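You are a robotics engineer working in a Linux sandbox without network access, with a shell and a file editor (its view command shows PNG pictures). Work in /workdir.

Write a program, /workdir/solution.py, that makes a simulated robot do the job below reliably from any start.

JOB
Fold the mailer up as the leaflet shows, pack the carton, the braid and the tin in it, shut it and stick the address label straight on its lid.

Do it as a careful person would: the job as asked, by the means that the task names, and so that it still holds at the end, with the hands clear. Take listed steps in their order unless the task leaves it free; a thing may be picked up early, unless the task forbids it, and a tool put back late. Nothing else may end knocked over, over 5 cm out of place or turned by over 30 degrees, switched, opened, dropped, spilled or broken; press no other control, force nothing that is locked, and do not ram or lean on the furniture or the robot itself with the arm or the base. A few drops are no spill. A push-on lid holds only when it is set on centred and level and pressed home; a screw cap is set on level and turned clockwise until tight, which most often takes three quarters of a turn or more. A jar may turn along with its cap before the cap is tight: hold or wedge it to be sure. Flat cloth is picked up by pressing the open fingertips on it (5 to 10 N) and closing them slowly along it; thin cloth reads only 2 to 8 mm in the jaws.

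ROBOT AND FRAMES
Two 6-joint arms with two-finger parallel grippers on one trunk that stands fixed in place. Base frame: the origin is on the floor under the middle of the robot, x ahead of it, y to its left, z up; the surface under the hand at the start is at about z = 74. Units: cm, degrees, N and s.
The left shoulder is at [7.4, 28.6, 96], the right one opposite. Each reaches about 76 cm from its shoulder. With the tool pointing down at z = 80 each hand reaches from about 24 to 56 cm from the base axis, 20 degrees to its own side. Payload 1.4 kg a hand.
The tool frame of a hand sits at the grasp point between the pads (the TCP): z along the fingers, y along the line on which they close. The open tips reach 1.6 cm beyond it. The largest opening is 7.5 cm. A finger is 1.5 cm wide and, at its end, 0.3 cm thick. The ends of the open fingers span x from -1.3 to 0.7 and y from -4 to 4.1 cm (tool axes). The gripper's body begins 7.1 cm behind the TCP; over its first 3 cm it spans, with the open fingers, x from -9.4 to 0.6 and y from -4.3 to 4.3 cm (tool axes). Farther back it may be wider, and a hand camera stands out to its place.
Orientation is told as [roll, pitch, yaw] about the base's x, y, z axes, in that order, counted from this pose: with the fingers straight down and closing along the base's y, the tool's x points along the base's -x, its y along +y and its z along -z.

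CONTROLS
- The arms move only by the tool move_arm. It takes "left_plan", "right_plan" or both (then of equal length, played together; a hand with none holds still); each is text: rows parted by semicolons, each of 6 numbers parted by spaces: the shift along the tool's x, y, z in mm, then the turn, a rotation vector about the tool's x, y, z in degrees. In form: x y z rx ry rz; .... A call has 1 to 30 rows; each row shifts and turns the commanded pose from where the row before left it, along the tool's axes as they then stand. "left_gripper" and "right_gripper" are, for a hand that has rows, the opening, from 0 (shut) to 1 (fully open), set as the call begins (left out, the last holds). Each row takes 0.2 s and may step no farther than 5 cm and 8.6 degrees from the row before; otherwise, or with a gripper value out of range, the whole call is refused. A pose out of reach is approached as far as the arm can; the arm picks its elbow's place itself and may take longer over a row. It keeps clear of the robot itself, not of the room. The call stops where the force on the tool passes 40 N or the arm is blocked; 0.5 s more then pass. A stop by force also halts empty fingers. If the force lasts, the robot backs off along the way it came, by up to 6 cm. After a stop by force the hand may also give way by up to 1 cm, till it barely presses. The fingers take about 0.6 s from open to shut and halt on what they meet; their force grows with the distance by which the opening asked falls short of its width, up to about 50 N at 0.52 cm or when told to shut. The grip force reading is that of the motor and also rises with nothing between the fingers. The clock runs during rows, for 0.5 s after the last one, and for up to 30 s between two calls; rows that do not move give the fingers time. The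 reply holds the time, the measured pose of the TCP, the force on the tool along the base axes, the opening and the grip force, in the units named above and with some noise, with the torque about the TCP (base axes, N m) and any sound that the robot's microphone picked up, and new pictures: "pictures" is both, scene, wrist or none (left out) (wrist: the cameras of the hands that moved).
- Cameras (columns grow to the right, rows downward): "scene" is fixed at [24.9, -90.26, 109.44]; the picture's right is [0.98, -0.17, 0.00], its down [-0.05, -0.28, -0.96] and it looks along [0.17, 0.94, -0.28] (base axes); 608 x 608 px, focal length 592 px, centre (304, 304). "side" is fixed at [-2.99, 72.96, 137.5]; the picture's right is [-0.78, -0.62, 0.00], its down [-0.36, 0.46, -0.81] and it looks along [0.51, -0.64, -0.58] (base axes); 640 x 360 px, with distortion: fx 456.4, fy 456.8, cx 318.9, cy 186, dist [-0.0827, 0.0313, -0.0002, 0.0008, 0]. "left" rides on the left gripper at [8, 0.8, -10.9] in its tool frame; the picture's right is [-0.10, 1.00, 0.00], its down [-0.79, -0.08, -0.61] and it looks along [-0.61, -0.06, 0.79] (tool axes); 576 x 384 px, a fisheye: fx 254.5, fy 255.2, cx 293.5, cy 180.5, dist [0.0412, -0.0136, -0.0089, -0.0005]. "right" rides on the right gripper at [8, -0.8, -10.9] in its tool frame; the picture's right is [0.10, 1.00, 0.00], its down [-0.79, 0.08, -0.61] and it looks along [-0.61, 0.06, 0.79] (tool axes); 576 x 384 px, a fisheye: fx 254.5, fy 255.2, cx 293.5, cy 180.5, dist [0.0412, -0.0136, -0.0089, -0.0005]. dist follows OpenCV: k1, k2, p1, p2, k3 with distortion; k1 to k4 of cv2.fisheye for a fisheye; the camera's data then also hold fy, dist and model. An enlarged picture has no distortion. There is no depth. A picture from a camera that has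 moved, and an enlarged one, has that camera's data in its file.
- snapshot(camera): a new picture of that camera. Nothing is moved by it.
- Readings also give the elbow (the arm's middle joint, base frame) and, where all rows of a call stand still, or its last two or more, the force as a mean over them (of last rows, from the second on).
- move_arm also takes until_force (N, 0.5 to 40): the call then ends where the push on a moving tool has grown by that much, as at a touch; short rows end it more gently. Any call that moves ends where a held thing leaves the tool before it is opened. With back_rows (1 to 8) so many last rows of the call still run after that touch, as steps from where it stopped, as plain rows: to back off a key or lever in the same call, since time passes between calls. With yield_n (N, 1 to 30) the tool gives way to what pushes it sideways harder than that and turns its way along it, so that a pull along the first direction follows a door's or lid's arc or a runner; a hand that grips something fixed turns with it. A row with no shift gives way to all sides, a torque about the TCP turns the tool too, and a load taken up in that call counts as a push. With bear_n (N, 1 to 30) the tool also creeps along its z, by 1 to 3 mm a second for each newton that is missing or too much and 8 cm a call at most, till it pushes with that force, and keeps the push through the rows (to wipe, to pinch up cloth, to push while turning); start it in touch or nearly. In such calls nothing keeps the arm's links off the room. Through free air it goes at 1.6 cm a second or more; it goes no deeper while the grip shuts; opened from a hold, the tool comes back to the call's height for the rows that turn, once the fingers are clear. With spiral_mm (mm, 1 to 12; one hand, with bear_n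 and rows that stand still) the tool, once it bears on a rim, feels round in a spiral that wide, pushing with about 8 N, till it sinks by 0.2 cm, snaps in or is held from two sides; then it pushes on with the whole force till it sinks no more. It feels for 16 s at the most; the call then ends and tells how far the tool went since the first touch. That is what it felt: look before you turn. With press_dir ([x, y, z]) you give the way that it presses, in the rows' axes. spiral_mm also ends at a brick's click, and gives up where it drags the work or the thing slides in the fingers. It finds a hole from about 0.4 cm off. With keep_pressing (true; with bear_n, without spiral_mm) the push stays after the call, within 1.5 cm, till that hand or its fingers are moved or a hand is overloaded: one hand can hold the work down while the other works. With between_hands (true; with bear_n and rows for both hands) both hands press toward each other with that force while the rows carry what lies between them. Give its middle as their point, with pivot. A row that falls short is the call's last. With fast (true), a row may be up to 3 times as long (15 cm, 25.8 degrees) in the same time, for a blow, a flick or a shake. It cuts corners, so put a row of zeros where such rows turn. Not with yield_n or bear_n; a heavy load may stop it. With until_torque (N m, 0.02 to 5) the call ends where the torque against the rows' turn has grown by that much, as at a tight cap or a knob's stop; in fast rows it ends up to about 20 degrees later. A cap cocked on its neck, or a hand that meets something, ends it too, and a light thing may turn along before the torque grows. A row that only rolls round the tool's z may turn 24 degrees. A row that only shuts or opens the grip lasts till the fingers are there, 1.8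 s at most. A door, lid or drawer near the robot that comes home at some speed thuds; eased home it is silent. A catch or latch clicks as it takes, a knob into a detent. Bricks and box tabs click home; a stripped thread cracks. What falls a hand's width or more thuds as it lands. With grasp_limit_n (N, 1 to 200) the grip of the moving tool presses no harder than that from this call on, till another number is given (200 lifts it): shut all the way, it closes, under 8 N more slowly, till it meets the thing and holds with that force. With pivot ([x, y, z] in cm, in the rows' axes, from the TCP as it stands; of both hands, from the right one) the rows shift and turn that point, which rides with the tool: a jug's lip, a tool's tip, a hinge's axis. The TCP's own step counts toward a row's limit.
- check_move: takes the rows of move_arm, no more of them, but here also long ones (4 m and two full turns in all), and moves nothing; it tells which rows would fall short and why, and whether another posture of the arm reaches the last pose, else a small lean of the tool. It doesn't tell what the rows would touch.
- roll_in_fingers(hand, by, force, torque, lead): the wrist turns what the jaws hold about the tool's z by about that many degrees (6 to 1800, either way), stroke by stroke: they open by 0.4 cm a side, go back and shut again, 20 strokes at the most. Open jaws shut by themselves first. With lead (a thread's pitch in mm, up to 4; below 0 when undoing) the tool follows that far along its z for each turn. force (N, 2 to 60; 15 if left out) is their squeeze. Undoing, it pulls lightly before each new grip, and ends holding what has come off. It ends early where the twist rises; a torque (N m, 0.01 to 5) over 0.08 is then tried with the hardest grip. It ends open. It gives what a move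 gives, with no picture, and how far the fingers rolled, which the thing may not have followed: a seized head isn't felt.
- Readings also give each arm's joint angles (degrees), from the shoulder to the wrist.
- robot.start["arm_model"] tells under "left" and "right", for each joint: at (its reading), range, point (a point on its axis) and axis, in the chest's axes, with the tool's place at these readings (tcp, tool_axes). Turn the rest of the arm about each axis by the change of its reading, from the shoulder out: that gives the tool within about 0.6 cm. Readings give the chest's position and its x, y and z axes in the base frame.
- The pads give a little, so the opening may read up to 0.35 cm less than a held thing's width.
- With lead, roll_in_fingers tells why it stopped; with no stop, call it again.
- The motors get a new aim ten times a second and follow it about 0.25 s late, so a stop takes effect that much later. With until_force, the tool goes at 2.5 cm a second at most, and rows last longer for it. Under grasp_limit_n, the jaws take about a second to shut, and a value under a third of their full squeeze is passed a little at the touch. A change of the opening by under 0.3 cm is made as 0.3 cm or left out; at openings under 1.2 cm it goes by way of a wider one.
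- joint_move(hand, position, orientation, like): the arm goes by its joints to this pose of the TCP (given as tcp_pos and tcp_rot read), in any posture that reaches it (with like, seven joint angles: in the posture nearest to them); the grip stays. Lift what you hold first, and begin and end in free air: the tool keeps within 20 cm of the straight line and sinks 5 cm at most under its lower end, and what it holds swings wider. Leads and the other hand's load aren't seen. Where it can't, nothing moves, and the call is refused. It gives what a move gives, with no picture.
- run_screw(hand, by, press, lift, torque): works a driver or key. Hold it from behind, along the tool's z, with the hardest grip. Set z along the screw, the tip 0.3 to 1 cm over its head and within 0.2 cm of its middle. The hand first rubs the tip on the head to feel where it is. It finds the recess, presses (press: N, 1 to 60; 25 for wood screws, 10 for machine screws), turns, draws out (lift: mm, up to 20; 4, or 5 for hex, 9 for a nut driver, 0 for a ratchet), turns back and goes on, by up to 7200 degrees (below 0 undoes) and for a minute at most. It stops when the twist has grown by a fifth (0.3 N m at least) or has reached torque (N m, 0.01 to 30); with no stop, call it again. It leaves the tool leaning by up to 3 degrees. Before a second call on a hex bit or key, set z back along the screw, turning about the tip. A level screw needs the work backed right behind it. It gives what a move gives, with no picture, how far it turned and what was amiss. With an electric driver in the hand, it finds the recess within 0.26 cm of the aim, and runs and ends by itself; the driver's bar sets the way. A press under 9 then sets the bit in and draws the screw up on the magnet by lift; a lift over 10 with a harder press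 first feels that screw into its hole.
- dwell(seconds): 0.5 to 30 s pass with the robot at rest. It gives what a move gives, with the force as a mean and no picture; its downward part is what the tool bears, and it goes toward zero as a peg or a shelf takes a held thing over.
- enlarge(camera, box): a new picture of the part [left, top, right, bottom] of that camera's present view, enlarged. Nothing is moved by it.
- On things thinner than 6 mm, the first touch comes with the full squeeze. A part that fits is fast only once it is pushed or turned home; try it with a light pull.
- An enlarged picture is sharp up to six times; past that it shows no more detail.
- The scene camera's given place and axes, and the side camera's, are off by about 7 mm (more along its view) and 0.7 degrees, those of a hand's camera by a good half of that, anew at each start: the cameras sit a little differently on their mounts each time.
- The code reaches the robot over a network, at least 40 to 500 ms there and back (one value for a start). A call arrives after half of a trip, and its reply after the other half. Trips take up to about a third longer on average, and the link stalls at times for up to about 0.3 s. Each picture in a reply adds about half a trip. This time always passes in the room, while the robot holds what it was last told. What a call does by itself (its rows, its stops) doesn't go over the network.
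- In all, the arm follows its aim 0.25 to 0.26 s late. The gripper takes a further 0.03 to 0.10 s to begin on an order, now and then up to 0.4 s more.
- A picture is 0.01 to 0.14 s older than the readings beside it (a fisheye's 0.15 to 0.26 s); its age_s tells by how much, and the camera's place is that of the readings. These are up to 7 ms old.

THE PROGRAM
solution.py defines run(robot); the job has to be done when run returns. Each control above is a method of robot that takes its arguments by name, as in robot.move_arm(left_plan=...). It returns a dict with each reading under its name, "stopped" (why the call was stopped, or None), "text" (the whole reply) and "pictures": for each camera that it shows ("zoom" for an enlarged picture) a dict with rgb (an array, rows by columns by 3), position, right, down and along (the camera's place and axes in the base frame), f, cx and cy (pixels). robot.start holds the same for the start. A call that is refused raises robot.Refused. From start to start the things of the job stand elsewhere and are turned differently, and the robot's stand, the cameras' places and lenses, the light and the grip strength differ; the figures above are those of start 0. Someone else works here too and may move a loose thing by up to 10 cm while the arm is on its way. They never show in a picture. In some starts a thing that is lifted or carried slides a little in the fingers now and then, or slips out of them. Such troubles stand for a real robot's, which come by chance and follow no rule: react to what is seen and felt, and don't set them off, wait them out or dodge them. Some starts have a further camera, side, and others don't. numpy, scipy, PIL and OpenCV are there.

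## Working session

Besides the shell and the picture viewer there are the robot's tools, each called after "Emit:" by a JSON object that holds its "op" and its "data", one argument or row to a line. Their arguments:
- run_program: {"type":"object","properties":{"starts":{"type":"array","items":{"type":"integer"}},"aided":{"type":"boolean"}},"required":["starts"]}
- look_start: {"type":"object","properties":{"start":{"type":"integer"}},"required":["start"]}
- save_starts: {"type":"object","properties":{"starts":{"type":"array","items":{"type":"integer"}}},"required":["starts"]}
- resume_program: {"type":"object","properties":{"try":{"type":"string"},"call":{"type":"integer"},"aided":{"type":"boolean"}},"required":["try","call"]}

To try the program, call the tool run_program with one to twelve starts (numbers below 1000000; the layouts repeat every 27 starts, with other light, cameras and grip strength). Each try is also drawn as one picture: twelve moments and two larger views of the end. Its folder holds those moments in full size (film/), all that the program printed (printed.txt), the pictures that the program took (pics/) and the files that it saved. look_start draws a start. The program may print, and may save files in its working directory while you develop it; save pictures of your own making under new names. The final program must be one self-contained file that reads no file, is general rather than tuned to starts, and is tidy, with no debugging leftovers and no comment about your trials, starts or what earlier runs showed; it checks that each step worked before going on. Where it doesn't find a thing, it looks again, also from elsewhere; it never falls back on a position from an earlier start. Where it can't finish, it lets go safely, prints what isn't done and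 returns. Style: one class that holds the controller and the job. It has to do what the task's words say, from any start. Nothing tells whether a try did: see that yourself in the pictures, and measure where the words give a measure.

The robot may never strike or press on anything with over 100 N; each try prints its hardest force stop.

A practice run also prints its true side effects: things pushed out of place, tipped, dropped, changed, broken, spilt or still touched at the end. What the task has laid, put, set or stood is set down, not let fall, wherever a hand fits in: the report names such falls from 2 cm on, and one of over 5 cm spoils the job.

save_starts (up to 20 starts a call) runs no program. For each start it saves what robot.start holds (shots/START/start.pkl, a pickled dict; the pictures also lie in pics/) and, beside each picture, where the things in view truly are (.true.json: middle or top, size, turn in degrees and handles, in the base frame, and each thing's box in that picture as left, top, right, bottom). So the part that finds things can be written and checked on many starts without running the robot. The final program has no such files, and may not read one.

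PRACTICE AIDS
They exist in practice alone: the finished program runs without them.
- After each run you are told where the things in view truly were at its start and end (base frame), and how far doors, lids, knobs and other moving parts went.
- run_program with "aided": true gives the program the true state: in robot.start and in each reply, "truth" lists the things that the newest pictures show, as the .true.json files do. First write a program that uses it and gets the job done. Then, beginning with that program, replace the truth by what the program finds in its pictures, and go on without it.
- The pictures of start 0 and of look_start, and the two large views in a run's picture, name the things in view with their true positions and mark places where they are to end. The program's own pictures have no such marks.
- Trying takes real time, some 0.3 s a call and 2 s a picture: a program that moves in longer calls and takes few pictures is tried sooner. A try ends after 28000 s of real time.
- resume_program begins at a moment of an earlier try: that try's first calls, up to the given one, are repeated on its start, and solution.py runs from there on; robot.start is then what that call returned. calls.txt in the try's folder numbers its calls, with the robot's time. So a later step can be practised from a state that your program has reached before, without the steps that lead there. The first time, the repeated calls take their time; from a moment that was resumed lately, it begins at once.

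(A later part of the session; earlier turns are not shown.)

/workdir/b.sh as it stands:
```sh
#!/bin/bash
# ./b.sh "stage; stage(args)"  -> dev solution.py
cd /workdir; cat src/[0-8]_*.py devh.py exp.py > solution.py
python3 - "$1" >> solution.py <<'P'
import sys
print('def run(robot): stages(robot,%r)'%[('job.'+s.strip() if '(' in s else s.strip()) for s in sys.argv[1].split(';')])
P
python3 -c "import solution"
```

View /workdir/runs/099_start1003/film.png

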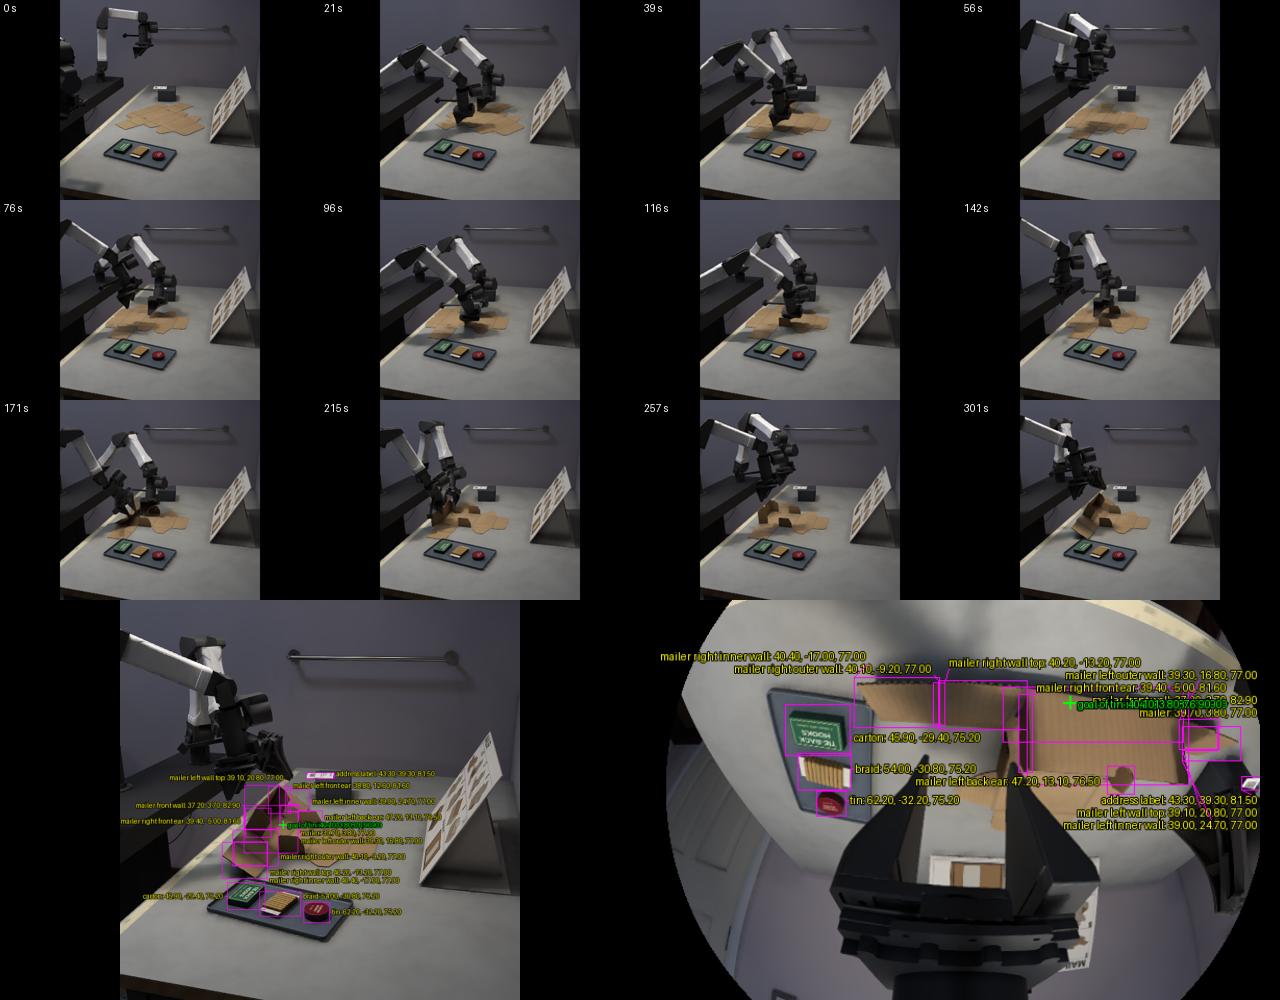

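```bash
cd /workdir; ls runs/099_start1003; tail -32 runs/099_start1003/calls.txt | cut -c1-260; echo; tail -22 runs/099_start1004/calls.txt | cut -c1-260
```

```text
calls.txt
film
film.png
pics
printed.txt
solution.py
116 247.6 s move_arm
117 249.0 s move_arm
118 251.2 s move_arm
119 251.4 s snapshot
120 251.8 s snapshot
121 256.7 s move_arm
122 258.7 s move_arm
123 260.1 s move_arm
124 262.1 s move_arm
125 265.5 s move_arm
126 267.8 s move_arm
127 269.2 s move_arm
128 271.1 s move_arm
129 273.1 s move_arm
130 276.5 s move_arm
131 278.3 s move_arm
132 279.7 s move_arm
133 281.7 s move_arm
134 283.7 s move_arm
135 286.4 s move_arm
136 287.6 s move_arm
137 289.4 s move_arm
138 289.7 s snapshot
139 291.1 s move_arm
140 291.4 s snapshot
141 292.8 s move_arm
142 293.2 s snapshot
143 294.6 s move_arm
144 294.9 s snapshot
145 296.4 s move_arm
146 299.0 s move_arm
147 300.6 s move_arm

110 213.8 s move_arm
111 217.0 s move_arm
112 218.6 s move_arm
113 219.8 s move_arm
114 221.7 s move_arm
115 223.4 s move_arm
116 226.7 s move_arm
117 228.3 s move_arm
118 229.5 s move_arm
119 231.3 s move_arm
120 233.1 s move_arm
121 235.5 s move_arm
122 236.5 s move_arm
123 238.2 s move_arm
124 238.3 s snapshot
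125 239.6 s move_arm
126 239.7 s snapshot
127 240.9 s move_arm
128 241.0 s snapshot
129 242.3 s move_arm
130 245.1 s move_arm
131 246.7 s move_arm
```

```bash
cd /workdir; ls runs/099_start1004/pics | tail -12; ls runs/099_start1003/pics | tail -10; ls runs/099_start1004/film; python3 - <<'E'
import glob,cv2,numpy as np
rows=[]
for r in ('1004','1003'):
    fs=sorted(glob.glob(f'runs/099_start{r}/pics/*right.png'))[-3:]
    print(fs)
    rows.append(np.hstack([cv2.imread(f) for f in (fs[0],fs[-1])]))
cv2.imwrite('v/m.png',cv2.resize(np.vstack(rows),None,fx=1.3,fy=1.3))
E
```

```text
117_right.json
117_right.png
130_left.json
130_left.png
131_right.json
131_right.png
152_right.json
152_right.png
154_right.json
154_right.png
156_right.json
156_right.png
149_right.json
149_right.png
170_right.json
170_right.png
172_right.json
172_right.png
174_right.json
174_right.png
176_right.json
176_right.png
00_0s.png
01_23s.png
02_37s.png
03_54s.png
04_73s.png
05_89s.png
06_107s.png
07_121s.png
08_158s.png
09_190s.png
10_212s.png
11_247s.png
['runs/099_start1004/pics/152_right.png', 'runs/099_start1004/pics/154_right.png', 'runs/099_start1004/pics/156_right.png']
['runs/099_start1003/pics/172_right.png', 'runs/099_start1003/pics/174_right.png', 'runs/099_start1003/pics/176_right.png']
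```

View /workdir/v/m.png

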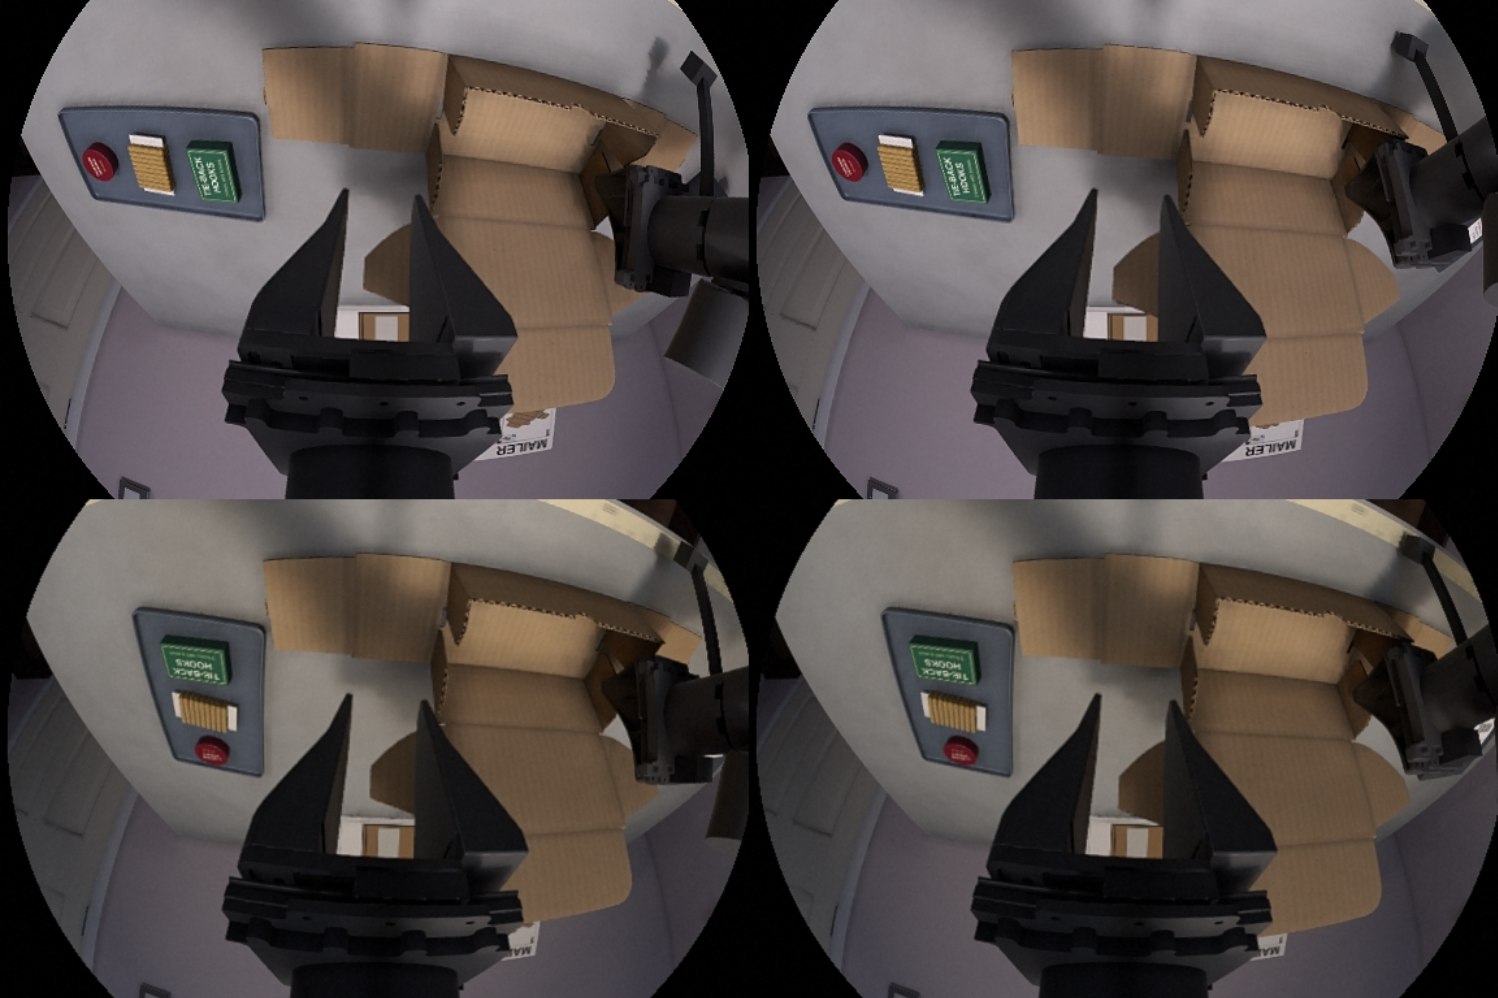

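```bash
cd /workdir; python3 - <<'E'
import glob,cv2,numpy as np
rows=[]
for r in ('1004','1003'):
    fs=sorted(glob.glob(f'runs/099_start{r}/pics/*right.png'))[-(3 if r=='1004' else 4):]
    fs=[fs[0],fs[1],fs[-1]]
    rows.append(np.hstack([cv2.resize((255*(cv2.imread(f)[20:230,400:570]/255.)**.55).astype(np.uint8),None,fx=2.8,fy=2.8,interpolation=cv2.INTER_CUBIC) for f in fs]))
cv2.imwrite('v/m.png',np.vstack(rows))
E
grep -h -A14 "== raise_back" runs/098_start635/log.txt | cut -c1-200; grep -h -A24 "== raise_back" runs/090_start555/log.txt | cut -c1-200
```

```text
== raise_back_wall from call 139 real 466
140 l t 260.8 aim [-13.  -0.  15.] err [ 0.05 -0.08 -0.08] rot [-0.3 -0.2 -0.2] F [2. 3. 0.] g 3.01 0.1  
140 r t 260.8 aim [13.  0. 15.] err [-0.05  0.03  0.03] rot [-0.1  0.   0.2] F [-3.  4.  1.] g 4.8 0.1  
141 l t 262.6 aim [-9.    9.53  4.33] err [0.01 0.29 0.17] rot [ 0.  -0.   0.3] F [-1. -4.  1.] g 3.01 0.0  
142 l t 263.9 aim [-9.   10.    1.37] err [0.02 0.2  0.17] rot [0.  0.1 0.3] F [ 1. -1.  2.] g 3.01 0.0  
143 l t 265.7 aim [-9.   10.    1.37] err [0.04 0.17 0.16] rot [-0.1  0.1  0.3] F [1. 1. 3.] g 0.22 50.8  
144 l t 268.9 aim [-9.    8.36  3.99] err [0.07 0.23 0.05] rot [ 0.  -0.5  0.3] F [-0.  0. 10.] g 0.22 51.4  
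   T 145 bw=31.3 lbe=89.5 lfe=96.5 rbe=91.0 rfe=95.2 [[38.7, 1.4, 74.1], -92.0, 0]
146 r t 270.8 aim [9.   7.01 6.5 ] err [-0.27 -0.03  0.44] rot [ 0.4 -0.1 -0. ] F [-0. -0.  2.] g 3.01 0.0  
147 r t 272.0 aim [9.   7.48 3.54] err [-0.13 -0.09  0.37] rot [ 0.4 -0.2 -0.3] F [-0.  0.  2.] g 3.01 0.1  
148 r t 273.8 aim [9.   7.48 3.54] err [-0.14 -0.05  0.27] rot [ 0.3  0.  -0.1] F [-0. -0.  2.] g 0.22 51.1  
149 l t 275.7 aim [-9.    3.41  8.94] err [ 0.01  0.26 -0.06] rot [ 0.  -0.1 -0.1] F [ 3.  4. -1.] g 3.01 0.0  
150 r t 278.9 aim [9.   5.04 4.26] err [-0.18  0.18  0.26] rot [0.  0.1 0.1] F [-0. -4. 14.] g 0.22 51.1  
   T 151 bw=66.9 lbe=89.5 lfe=96.4 rbe=89.7 rfe=95.2 [[39.2, 1.4, 74.2], -91.0, 0]
152 l t 280.7 aim [-9.    3.25  6.63] err [-0.07 -0.1   0.23] rot [0.  0.2 0.3] F [-0. -2.  2.] g 3.01 0.1  
== raise_back_wall from call 121 real 432
122 l t 237.2 aim [-13.  -0.  15.] err [ 0.2  -0.05  0.03] rot [-0.2 -0.  -0.3] F [-2. -4. -1.] g 3.02 0.0  
122 r t 237.2 aim [13.  0. 15.] err [-0.04 -0.02 -0.02] rot [-0.1  0.2  0.3] F [ 2. -4. -1.] g 4.81 0.0  
123 l t 239.0 aim [-9.    9.53  4.33] err [0.11 0.01 0.3 ] rot [ 0.3 -0.  -0.2] F [-0.  1.  1.] g 3.02 0.1  
124 l t 240.3 aim [-9.   10.    1.37] err [0.15 0.   0.21] rot [ 0.1  0.1 -0. ] F [-1. -3.  0.] g 3.02 0.1  
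125 l t 242.2 aim [-9.   10.    1.37] err [0.22 0.1  0.19] rot [ 0.2  0.1 -0. ] F [-2. -6.  1.] g 0.21 52.1  
126 l t 245.5 aim [-9.    8.36  3.99] err [0.27 0.01 0.02] rot [ 0.1 -0.6 -0.4] F [2. 2. 6.] g 0.21 52.1  
   T 127 bw=32.2 lbe=89.5 lfe=95.7 rbe=91.2 rfe=95.5 [[40.8, 3.9, 74.1], -89.0, 0]
128 r t 247.7 aim [9.   7.01 6.5 ] err [-0.06  0.07  0.15] rot [ 0.2  0.  -0.3] F [ 4. -8. -0.] g 2.96 0.0  
129 r t 248.9 aim [9.   7.48 3.54] err [-0.03  0.1   0.32] rot [ 0.2 -0.1 -0.5] F [ 1. -2.  2.] g 2.96 0.1  
130 r t 250.8 aim [9.   7.48 3.54] err [-0.12  0.15  0.29] rot [ 0.2  0.1 -0.3] F [-1. -0.  2.] g 0.21 51.9  
131 l t 252.7 aim [-9.    3.41  8.94] err [ 0.05 -0.09 -0.06] rot [ 0.1  0.1 -0.3] F [ 2.  3. -2.] g 3.0 0.0  
132 r t 256.0 aim [9.   5.04 4.26] err [-0.11  0.27  0.38] rot [ 0.7  0.4 -0.8] F [ 0. -5. 15.] g 0.21 51.7  
   T 133 bw=61.6 lbe=89.5 lfe=95.7 rbe=90.3 rfe=95.5 [[40.8, 3.9, 74.2], -89.0, 0]
134 l t 258.0 aim [-9.    3.25  6.63] err [-0.06 -0.17 -0.02] rot [0.2 0.2 0.1] F [-0. -3.  1.] g 3.0 0.1  
135 l t 259.3 aim [-9.    4.66  3.98] err [-0.13 -0.16  0.03] rot [0.1 0.1 0.3] F [-1. -3.  3.] g 3.0 0.0  
136 l t 261.2 aim [-9.    4.66  3.98] err [0.05 0.03 0.08] rot [ 0.1 -0.2 -0.1] F [-1. -3.  2.] g 0.21 52.0  
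137 r t 263.1 aim [9.   0.09 9.21] err [-0.23  0.05 -0.06] rot [ 0.2 -0.   0.2] F [-2.  3. -2.] g 3.0 0.1  
138 l t 265.5 aim [-9.    3.56  3.67] err [ 0.14 -0.07  0.08] rot [ 0.  -0.3  0.1] F [ 1. -1.  8.] g 0.21 51.6  
   T 139 bw=78.6 lbe=89.8 lfe=95.7 rbe=90.3 rfe=95.5 [[40.8, 3.9, 74.1], -89.0, 0]
140 l t 266.9 aim [-9.    3.56  3.67] err [ 0.08 -0.24 -0.1 ] rot [ 0.  -0.4 -0.3] F [-0. -4. 11.] g 0.21 51.5  
141 r t 268.5 aim [14. -3. 16.] err [-0.02 -0.02 -0.  ] rot [ 0.6  0.2 -0.4] F [ 1. -2. -2.] g 3.0 0.0  
   T 142 bw=79.1 fw=86.7 lbe=89.4 lfe=95.7 [[40.8, 3.9, 74.2], -89.0, 0]
== loc 0 [ 39.11   4.27 -89.03] {'lid': -11}
== agree 0.91
```

View /workdir/v/m.png

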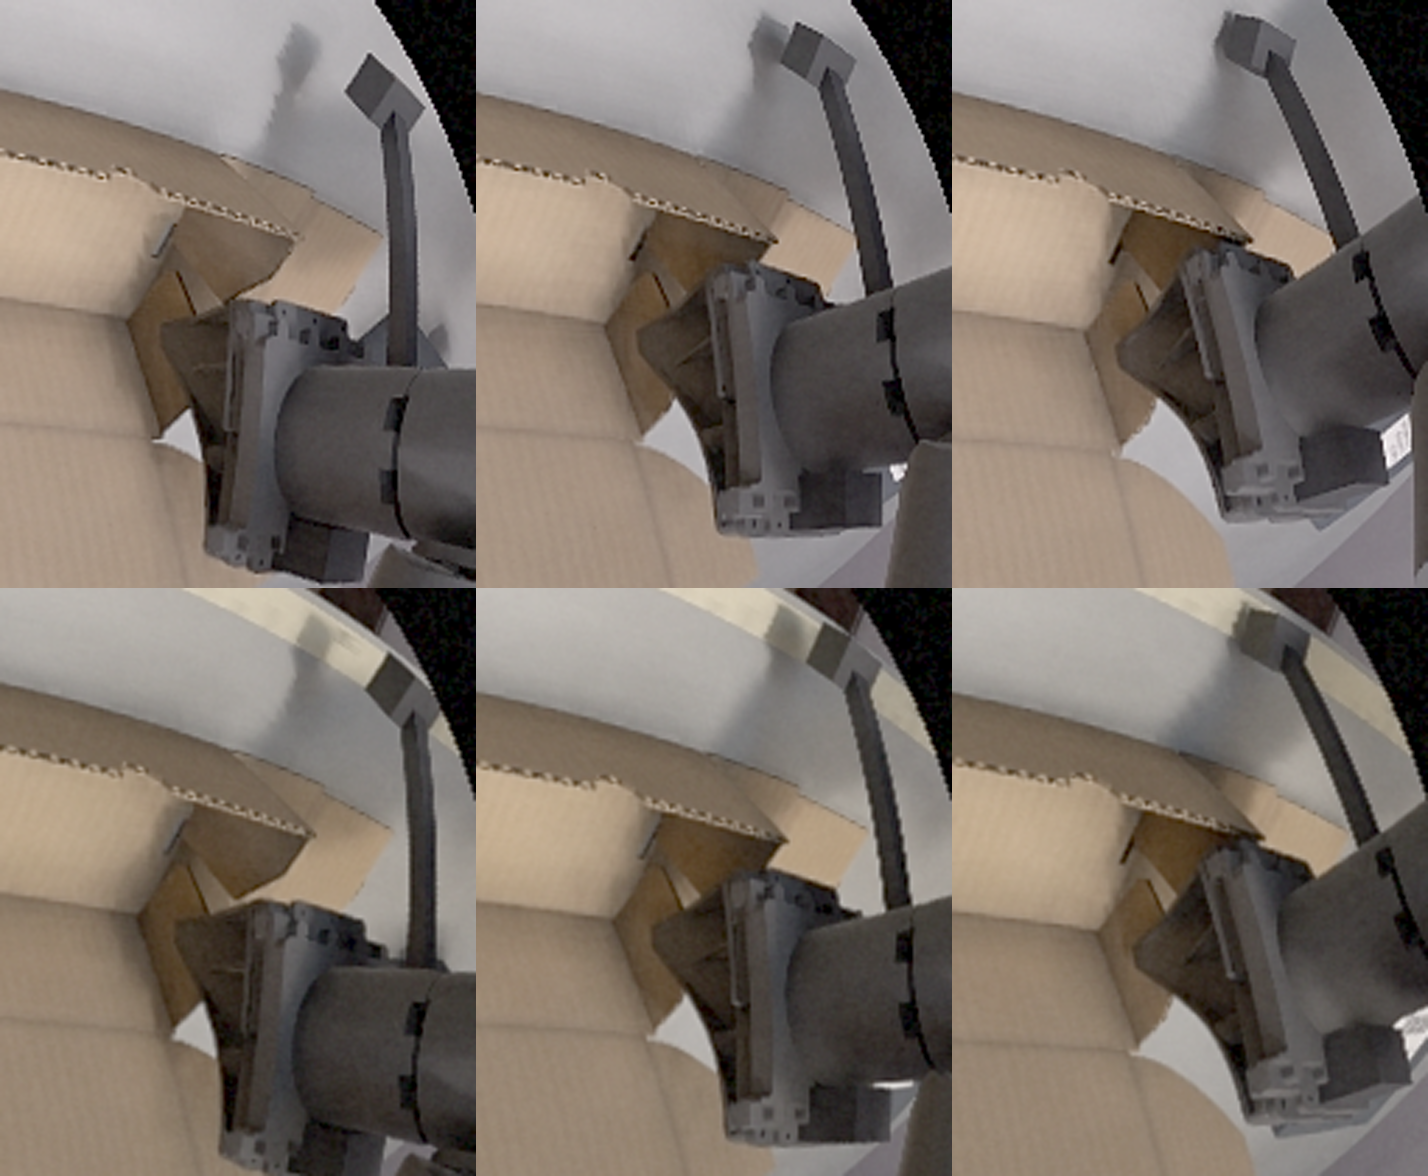

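```bash
cd /workdir; export OMP_NUM_THREADS=1 OPENBLAS_NUM_THREADS=1; ./b.sh "$(cut -d';' -f1-8 stages1.txt)"; tail -1 solution.py
```

```text
def run(robot): stages(robot,['look_around', 'square_up', "job.crease_back_ear('right')", "job.crease_back_ear('left')", 'stand_front_wall', "job.crease_front_ear('left')", "job.crease_front_ear('right')", 'raise_back_wall'])
```

Emit:
{"op": "run_program", "data": {
  "starts": [1004,1003],
  "aided": true
}}

```text
start 1004: the program ran to its end; ended at 250 s after 140 calls; force stops 0; side effects: parcel left front ear is still touched; parcel left back ear is still touched; picture: runs/100_start1004/film.png
truly, at the start (base frame, cm): mailer middle [40.5, 5.3, 74.1], turned -93.0 degrees; carton middle [47.9, -28.7, 75.2], turned 177.0 degrees; mailer inside top [40.9, 5.3, 74.3], turned -93.0 degrees; braid middle [47.0, -36.9, 75.2], turned 170.0 degrees; tin middle [46.2, -45.1, 75.2], turned -178.0 degrees; address label middle [42.0, 38.3, 81.5], turned -115.0 degrees; mailer front wall middle [31.7, 5.7, 74.1], turned to -0.0 degrees (shut 90.0, open 0.0); mailer left front ear middle [32.4, 17.0, 74.1], turned to -0.0 degrees (shut 90.0, open 0.0); mailer left outer wall middle [41.1, 18.3, 74.1], turned to -0.0 degrees (shut 90.0, open 0.0); mailer left wall top middle [41.3, 22.3, 74.1], turned to 0.0 degrees (shut 90.0, open 0.0); mailer right front ear middle [31.3, -5.5, 74.1], turned to -0.0 degrees (shut 90.0, open 0.0); mailer back wall middle [49.3, 4.9, 74.1], turned to -0.0 degrees (shut 90.0, open 0.0); mailer left inner wall middle [41.5, 26.2, 74.1], turned to 0.0 degrees (shut 90.0, open 0.0); mailer left back ear middle [49.6, 16.2, 74.1], turned to 0.0 degrees (shut 90.0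, open 0.0); mailer right outer wall middle [39.9, -7.7, 74.1], turned to -0.0 degrees (shut 90.0, open 0.0); mailer right wall top middle [39.7, -11.6, 74.1], turned to 0.0 degrees (shut 90.0, open 0.0)
truly, at the end (base frame, cm): mailer middle [39.3, 2.9, 74.2], turned -91.0 degrees; carton middle [47.9, -28.7, 75.2], turned 177.0 degrees; mailer inside top [39.7, 2.9, 74.4], turned -91.0 degrees; braid middle [47.0, -36.9, 75.2], turned 170.0 degrees; tin middle [46.2, -45.1, 75.2], turned -178.0 degrees; address label middle [42.0, 38.3, 81.5], turned -115.0 degrees; mailer left back ear middle [42.6, 11.9, 77.9], turned to 89.0 degrees (shut 90.0, open 0.0); mailer left front ear middle [36.4, 11.7, 77.7], turned to 94.4 degrees (shut 90.0, open 0.0); mailer left outer wall middle [39.5, 15.9, 74.1], turned to 0.5 degrees (shut 90.0, open 0.0); mailer left lid wing middle [45.7, 13.8, 86.3], turned to 0.0 degrees (shut 90.0, open 0.0); mailer left wall top middle [39.5, 19.8, 74.2], turned to 0.0 degrees (shut 90.0, open 0.0); mailer back wall middle [44.8, 2.8, 77.9], turned to 84.7 degrees (shut 90.0, open 0.0); mailer front wall middle [34.0, 2.9, 77.8], turned to 87.6 degrees (shut 90.0, open 0.0); mailer right lid wing middle [45.4, -8.0, 86.5], turned to 0.1 degrees (shut 90.0, open 0.0); mailer lid middle [45.6, 2.9, 86.5], turned to 0.0 degrees (shut 90.0, open 0.0); mailer left inner wall middle [39.6, 23.7, 74.2], turned to -0.0 degrees (shut 90.0, open 0.0)
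truly, parts that move: mailer front wall turns from 90 (shut) to 0 (open) degrees: -0 at the start, -0 to 147.6 on the way, 87.6 at the end; mailer left front ear turns from 90 (shut) to 0 (open) degrees: -0 at the start, -29.5 to 172 on the way, 94.4 at the end; mailer left outer wall turns from 90 (shut) to 0 (open) degrees: -0 at the start, -0 to 0.5 on the way, 0.5 at the end; mailer left wall top turns from 90 (shut) to 0 (open) degrees: 0 at the start, 0 to 0 on the way, 0 at the end; mailer right front ear turns from 90 (shut) to 0 (open) degrees: -0 at the start, -29.5 to 172 on the way, 95.7 at the end; mailer back wall turns from 90 (shut) to 0 (open) degrees: -0 at the start, -0 to 84.7 on the way, 84.7 at the end; mailer left inner wall turns from 90 (shut) to 0 (open) degrees: 0 at the start, 0 to 0 on the way, -0 at the end; mailer left back ear turns from 90 (shut) to 0 (open) degrees: 0 at the start, 0 to 172 on the way, 89 at the end

start 1003: the program ran to its end; ended at 297 s after 152 calls; force stops 0; side effects: parcel left front ear is still touched; parcel left back ear is still touched; picture: runs/100_start1003/film.png
truly, at the start (base frame, cm): mailer middle [48.9, 12.2, 74.1], turned -124.0 degrees; carton middle [45.9, -29.4, 75.2], turned -97.0 degrees; mailer inside top [49.3, 11.9, 74.3], turned -124.0 degrees; braid middle [54.0, -30.8, 75.2], turned -104.0 degrees; tin middle [62.2, -32.2, 75.2], turned -92.0 degrees; address label middle [43.3, 39.3, 81.5], turned -79.0 degrees; label feeder middle [47.3, 40.0, 77.7], turned -79.0 degrees; order tray middle [54.0, -30.8, 74.6], turned -100.0 degrees; mailer left front ear middle [48.0, 26.3, 74.1], turned to -0.0 degrees (shut 90.0, open 0.0); mailer front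 wall middle [41.6, 17.0, 74.1], turned to 0.0 degrees (shut 90.0, open 0.0)
truly, at the end (base frame, cm): mailer middle [39.6, 4.3, 75.0], turned -92.0 degrees; carton middle [45.9, -29.4, 75.2], turned -97.0 degrees; mailer inside top [40.0, 4.3, 75.2], turned -92.0 degrees; braid middle [54.0, -30.8, 75.2], turned -104.0 degrees; tin middle [62.2, -32.2, 75.2], turned -92.0 degrees; address label middle [43.3, 39.3, 81.5], turned -79.0 degrees; mailer left back ear middle [43.2, 13.1, 79.4], turned to 90.7 degrees (shut 90.0, open 0.0); mailer left front ear middle [36.8, 13.1, 77.9], turned to 96.6 degrees (shut 90.0, open 0.0); mailer left outer wall middle [40.1, 17.3, 75.0], turned to 2.4 degrees (shut 90.0, open 0.0); mailer left lid wing middle [46.6, 15.0, 87.7], turned to 0.3 degrees (shut 90.0, open 0.0); mailer left wall top middle [40.2, 21.2, 75.2], turned to 0.0 degrees (shut 90.0, open 0.0); mailer back wall middle [45.2, 4.1, 79.4], turned to 74.6 degrees (shut 90.0, open 0.0); mailer right lid wing middle [45.8, -6.7, 87.9], turned to 0.1 degrees (shut 90.0, open 0.0); mailer front wall middle [34.2, 4.5, 77.8], turned to 92.7 degrees (shut 90.0, open 0.0); mailer lid middle [46.2, 4.1, 87.9], turned to 0.1 degrees (shut 90.0, open 0.0); mailer left inner wall middle [40.3, 25.1, 75.3], turned to -0.0 degrees (shut 90.0, open 0.0)
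truly, parts that move: mailer left front ear turns from 90 (shut) to 0 (open) degrees: -0 at the start, -43.2 to 172 on the way, 96.6 at the end; mailer front wall turns from 90 (shut) to 0 (open) degrees: 0 at the start, 0 to 150.8 on the way, 92.7 at the end; mailer right front ear turns from 90 (shut) to 0 (open) degrees: -0 at the start, -43.2 to 172 on the way, 94.5 at the end; mailer right inner wall turns from 90 (shut) to 0 (open) degrees: 0 at the start, 0 to 0 on the way, -0 at the end; mailer right wall top turns from 90 (shut) to 0 (open) degrees: 0 at the start, 0 to 0.3 on the way, 0.2 at the end; mailer right outer wall turns from 90 (shut) to 0 (open) degrees: -0 at the start, -0.1 to 0.1 on the way, 0 at the end; mailer left outer wall turns from 90 (shut) to 0 (open) degrees: -0 at the start, -0 to 2.4 on the way, 2.4 at the end; mailer right back ear turns from 90 (shut) to 0 (open) degrees: 0 at the start, 0 to 171.9 on the way, 88.7 at the end
```

```bash
cd /workdir; for s in 1004 1003; do grep -h -A44 "== raise_back" runs/100_start$s/log.txt | cut -c1-170; done
```

```text
== raise_back_wall from call 116 real 372
117 l t 217.1 aim [-13.  -0.  15.] err [-0.08 -0.13  0.01] rot [-0.3 -0.2 -0.1] F [ 1.  0. -0.] g 3.04 0.1  
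117 r t 217.1 aim [13. -0. 15.] err [-0.04 -0.09  0.14] rot [-0.3 -0.   0.3] F [ 1. -1. -2.] g 4.77 0.1  
118 l t 218.9 aim [-9.    9.53  4.33] err [-0.07 -0.18  0.31] rot [ 0.1 -0.1 -0. ] F [-0. -0.  3.] g 3.04 0.0  
119 l t 220.1 aim [-9.   10.    1.37] err [-0.11 -0.22  0.22] rot [-0.  -0.   0.2] F [-2. -5.  1.] g 3.04 0.0  
120 l t 221.9 aim [-9.   10.    1.37] err [-0.04 -0.15  0.19] rot [ 0.1 -0.1  0.2] F [-2. -5.  1.] g 0.22 51.7  
121 l t 225.1 aim [-9.    8.36  3.99] err [ 0.06 -0.02 -0.05] rot [-0.2 -0.6 -0.1] F [0. 3. 6.] g 0.22 52.3  
   T 122 bw=29.9 lbe=89.1 lfe=94.3 rbe=90.5 rfe=95.7 [[38.9, 3.0, 74.1], -91.0, 0]
123 r t 227.4 aim [9.   7.01 6.5 ] err [-0.05 -0.07  0.38] rot [ 0.3  0.1 -0.3] F [-0. -0.  2.] g 2.94 0.1  
124 r t 228.6 aim [9.   7.48 3.54] err [-0.04 -0.    0.25] rot [ 0.1 -0.  -0.4] F [ 2. -4.  2.] g 2.94 0.1  
125 r t 230.4 aim [9.   7.48 3.54] err [-0.22  0.04  0.25] rot [0.1 0.3 0.1] F [ 3. -5.  0.] g 0.22 52.7  
126 l t 232.3 aim [-9.    3.41  8.94] err [-0.07  0.14  0.04] rot [ 0.3 -0.  -0.1] F [ 3.  4. -1.] g 3.01 0.0  
127 r t 235.5 aim [9.   5.04 4.26] err [-0.11 -0.03  0.37] rot [-0.   0.3  0.1] F [ 0. -3. 14.] g 0.22 52.0  
   T 128 bw=63.4 lbe=88.9 lfe=94.3 rbe=89.1 rfe=95.7 [[39.0, 2.9, 74.2], -91.0, 0]
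129 l t 237.2 aim [-9.    3.25  6.63] err [-0.29 -0.05  0.11] rot [ 0.2 -0.1  0.3] F [-2. -5.  0.] g 3.01 0.1  
130 l t 238.5 aim [-9.    4.66  3.98] err [-0.2  -0.08  0.12] rot [0.1 0.2 0.5] F [-2. -3.  1.] g 3.01 0.1  
131 l t 240.3 aim [-9.    4.66  3.98] err [-0.05  0.01  0.21] rot [ 0.1 -0.1  0.2] F [-1. -3.  1.] g 0.22 52.0  
132 r t 242.1 aim [9.   0.09 9.21] err [-0.26 -0.03  0.24] rot [0.1 0.1 0.4] F [-3.  3. -1.] g 3.01 0.2  
133 l t 244.7 aim [-9.    3.56  3.67] err [-0.05 -0.01  0.22] rot [ 0.3 -0.4 -0.1] F [ 0. -2. 10.] g 0.22 52.2  
   T 134 bw=80.9 lbe=88.8 lfe=94.3 rbe=89.1 rfe=95.7 [[39.3, 2.9, 74.2], -91.0, 0]
135 l t 245.9 aim [-9.    3.56  3.67] err [-0.06 -0.2   0.03] rot [ 0.7 -0.4 -0.2] F [ 0. -8. 17.] g 0.22 52.0  
136 r t 247.6 aim [14. -3. 16.] err [0.05 0.07 0.28] rot [ 0.3  0.  -0.3] F [ 3. -4. -2.] g 3.01 0.1  
   T 137 bw=81.7 fw=86.8 lbe=88.8 lfe=94.3 [[39.3, 2.9, 74.2], -91.0, 0]
== loc 0 [ 39.27   2.81 -90.7 ] {'back': 82}
== agree 0.94
138 l t 248.8 aim [-9.04  3.01  3.46] err [0.02 0.03 0.22] rot [ 0.9 -1.  -0.1] F [ 1. -0. 18.] g 0.22 52.1  
   T 139 bw=84.7 fw=87.6 lbe=89.0 lfe=94.4 [[39.3, 2.9, 74.2], -91.0, 0]
== loc 0 [ 39.41   2.98 -90.53] {'back': 85}
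== agree 0.93
== end at call 140 real 456
== raise_back_wall from call 123 real 426
124 l t 255.7 aim [-13.   0.  15.] err [ 0.08 -0.14  0.08] rot [-0.1 -0.1 -0.7] F [-0.  0.  1.] g 3.03 0.0  
124 r t 255.7 aim [13.  0. 15.] err [ 0.05  0.06 -0.01] rot [-0.2 -0.   0.4] F [ 1. -3. -1.] g 4.83 0.0  
125 l t 257.7 aim [-9.    9.53  4.33] err [0.18 0.04 0.09] rot [ 0.1 -0.2  0.2] F [1. 0. 2.] g 3.03 0.1  
126 l t 259.1 aim [-9.   10.    1.37] err [ 0.06  0.04 -0.  ] rot [-0.1  0.   0.4] F [-2. -6.  0.] g 3.03 0.1  
127 l t 261.0 aim [-9.   10.    1.37] err [0.09 0.17 0.02] rot [ 0.1 -0.1  0.1] F [-2. -5. -0.] g 0.21 52.9  
128 l t 264.5 aim [-9.    8.36  3.99] err [ 0.2   0.2  -0.06] rot [ 0.1 -0.6 -0.2] F [2. 3. 7.] g 0.21 52.9  
   T 129 bw=33.2 lbe=89.3 lfe=95.9 rbe=91.8 rfe=94.5 [[39.6, 4.3, 74.1], -91.0, 0]
130 r t 267.2 aim [9.   7.01 6.5 ] err [0.04 0.18 0.07] rot [ 0.3 -0.  -0.1] F [0. 1. 1.] g 2.94 0.1  
131 r t 268.6 aim [9.   7.48 3.54] err [0.16 0.15 0.26] rot [ 0.4 -0.  -0.3] F [-1.  0.  2.] g 2.94 0.0  
132 r t 270.6 aim [9.   7.48 3.54] err [-0.04  0.14  0.22] rot [0.1 0.4 0.1] F [-4.  4.  3.] g 0.21 52.6  
133 l t 272.6 aim [-9.    3.41  8.94] err [-0.09  0.1  -0.1 ] rot [ 0.2 -0.1 -0.4] F [ 1.  3. -2.] g 3.0 0.0  
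134 r t 276.0 aim [9.   5.04 4.26] err [0.07 0.16 0.29] rot [ 0.6  0.2 -0.1] F [ 0. -5. 15.] g 0.21 52.5  
   T 135 bw=64.7 lbe=89.0 lfe=95.8 rbe=88.9 rfe=94.5 [[39.6, 4.2, 74.2], -92.0, 0]
136 l t 278.2 aim [-9.    3.25  6.63] err [-0.1  -0.17  0.03] rot [0.2 0.1 0.1] F [-2. -4.  2.] g 3.0 0.1  
137 l t 279.6 aim [-9.    4.66  3.98] err [-0.18 -0.15  0.01] rot [0.1 0.1 0.2] F [-1. -5.  1.] g 3.0 0.0  
138 l t 281.6 aim [-9.    4.66  3.98] err [ 0.05 -0.04  0.09] rot [ 0.2 -0.3 -0. ] F [ 1. -1.  1.] g 0.21 52.9  
139 r t 283.7 aim [9.   0.09 9.21] err [ 0.14  0.04 -0.12] rot [0.1 0.1 0.5] F [ 2. -1. -2.] g 3.0 0.1  
140 l t 286.3 aim [-9.    3.56  3.67] err [ 0.07 -0.1   0.07] rot [-0.1 -0.3 -0. ] F [1. 1. 4.] g 0.21 53.0  
   T 141 bw=81.6 lbe=89.7 lfe=95.8 rbe=88.7 rfe=94.5 [[39.7, 4.3, 74.2], -92.0, 0]
142 l t 287.8 aim [-9.    3.56  3.67] err [ 0.05 -0.21 -0.19] rot [ 0.1 -0.1 -0.2] F [-1. -6. 19.] g 0.21 53.7  
143 r t 289.6 aim [14. -3. 16.] err [ 0.2  -0.07  0.12] rot [ 0.3  0.3 -0.2] F [ 3. -4. -1.] g 3.0 0.0  
   T 144 bw=82.3 fw=86.6 lbe=89.7 lfe=95.8 [[39.7, 4.3, 74.2], -92.0, 0]
== loc 0 [ 39.76   4.43 -91.25] {'back': 83}
== agree 0.93
145 l t 291.3 aim [-8.82  2.96  3.48] err [ 0.06  0.14 -0.01] rot [ 0.7 -0.9 -0. ] F [ 0. -2. 19.] g 0.21 53.2  
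   T 146 bw=83.0 fw=87.9 lbe=90.0 lfe=96.0 [[39.8, 4.3, 74.2], -92.0, 0]
== loc 0 [ 39.78   4.45 -91.08] {'back': 84}
== agree 0.91
147 l t 293.1 aim [-8.79  2.72  3.32] err [0.18 0.46 0.42] rot [ 1.8 -1.3 -0.3] F [-0.  2. 17.] g 0.21 53.0  
   T 148 bw=80.3 fw=89.8 lbe=89.9 lfe=96.0 low=1.0 [[39.7, 4.3, 74.4], -92.0, 1]
== loc 0 [ 39.79   4.49 -91.03] {'back': 83}
== agree 0.89
149 l t 294.8 aim [-8.74  2.43  3.08] err [0.17 0.82 0.99] rot [ 3.  -0.9 -0.1] F [-1. -1. 20.] g 0.21 53.4  
   T 150 bw=77.3 fw=92.0 lbe=89.9 lfe=96.1 low=1.0 [[39.7, 4.3, 74.5], -92.0, 3]
== loc 0 [ 39.78   4.48 -91.05] {'back': 82}
== agree 0.85
151 l t 296.5 aim [-8.75  2.13  2.78] err [0.2  1.11 1.84] rot [ 4.9 -0.9  0.4] F [-3. -3. 27.] g 0.24 53.3  
ERR Trouble('the back wall would not stand up') raise_back_wall:1304
   T 152 bw=74.6 fw=92.7 lbe=90.7 lfe=96.6 low=2.4 [[39.6, 4.3, 75.0], -92.0, 8]
== end at call 152 real 518
```

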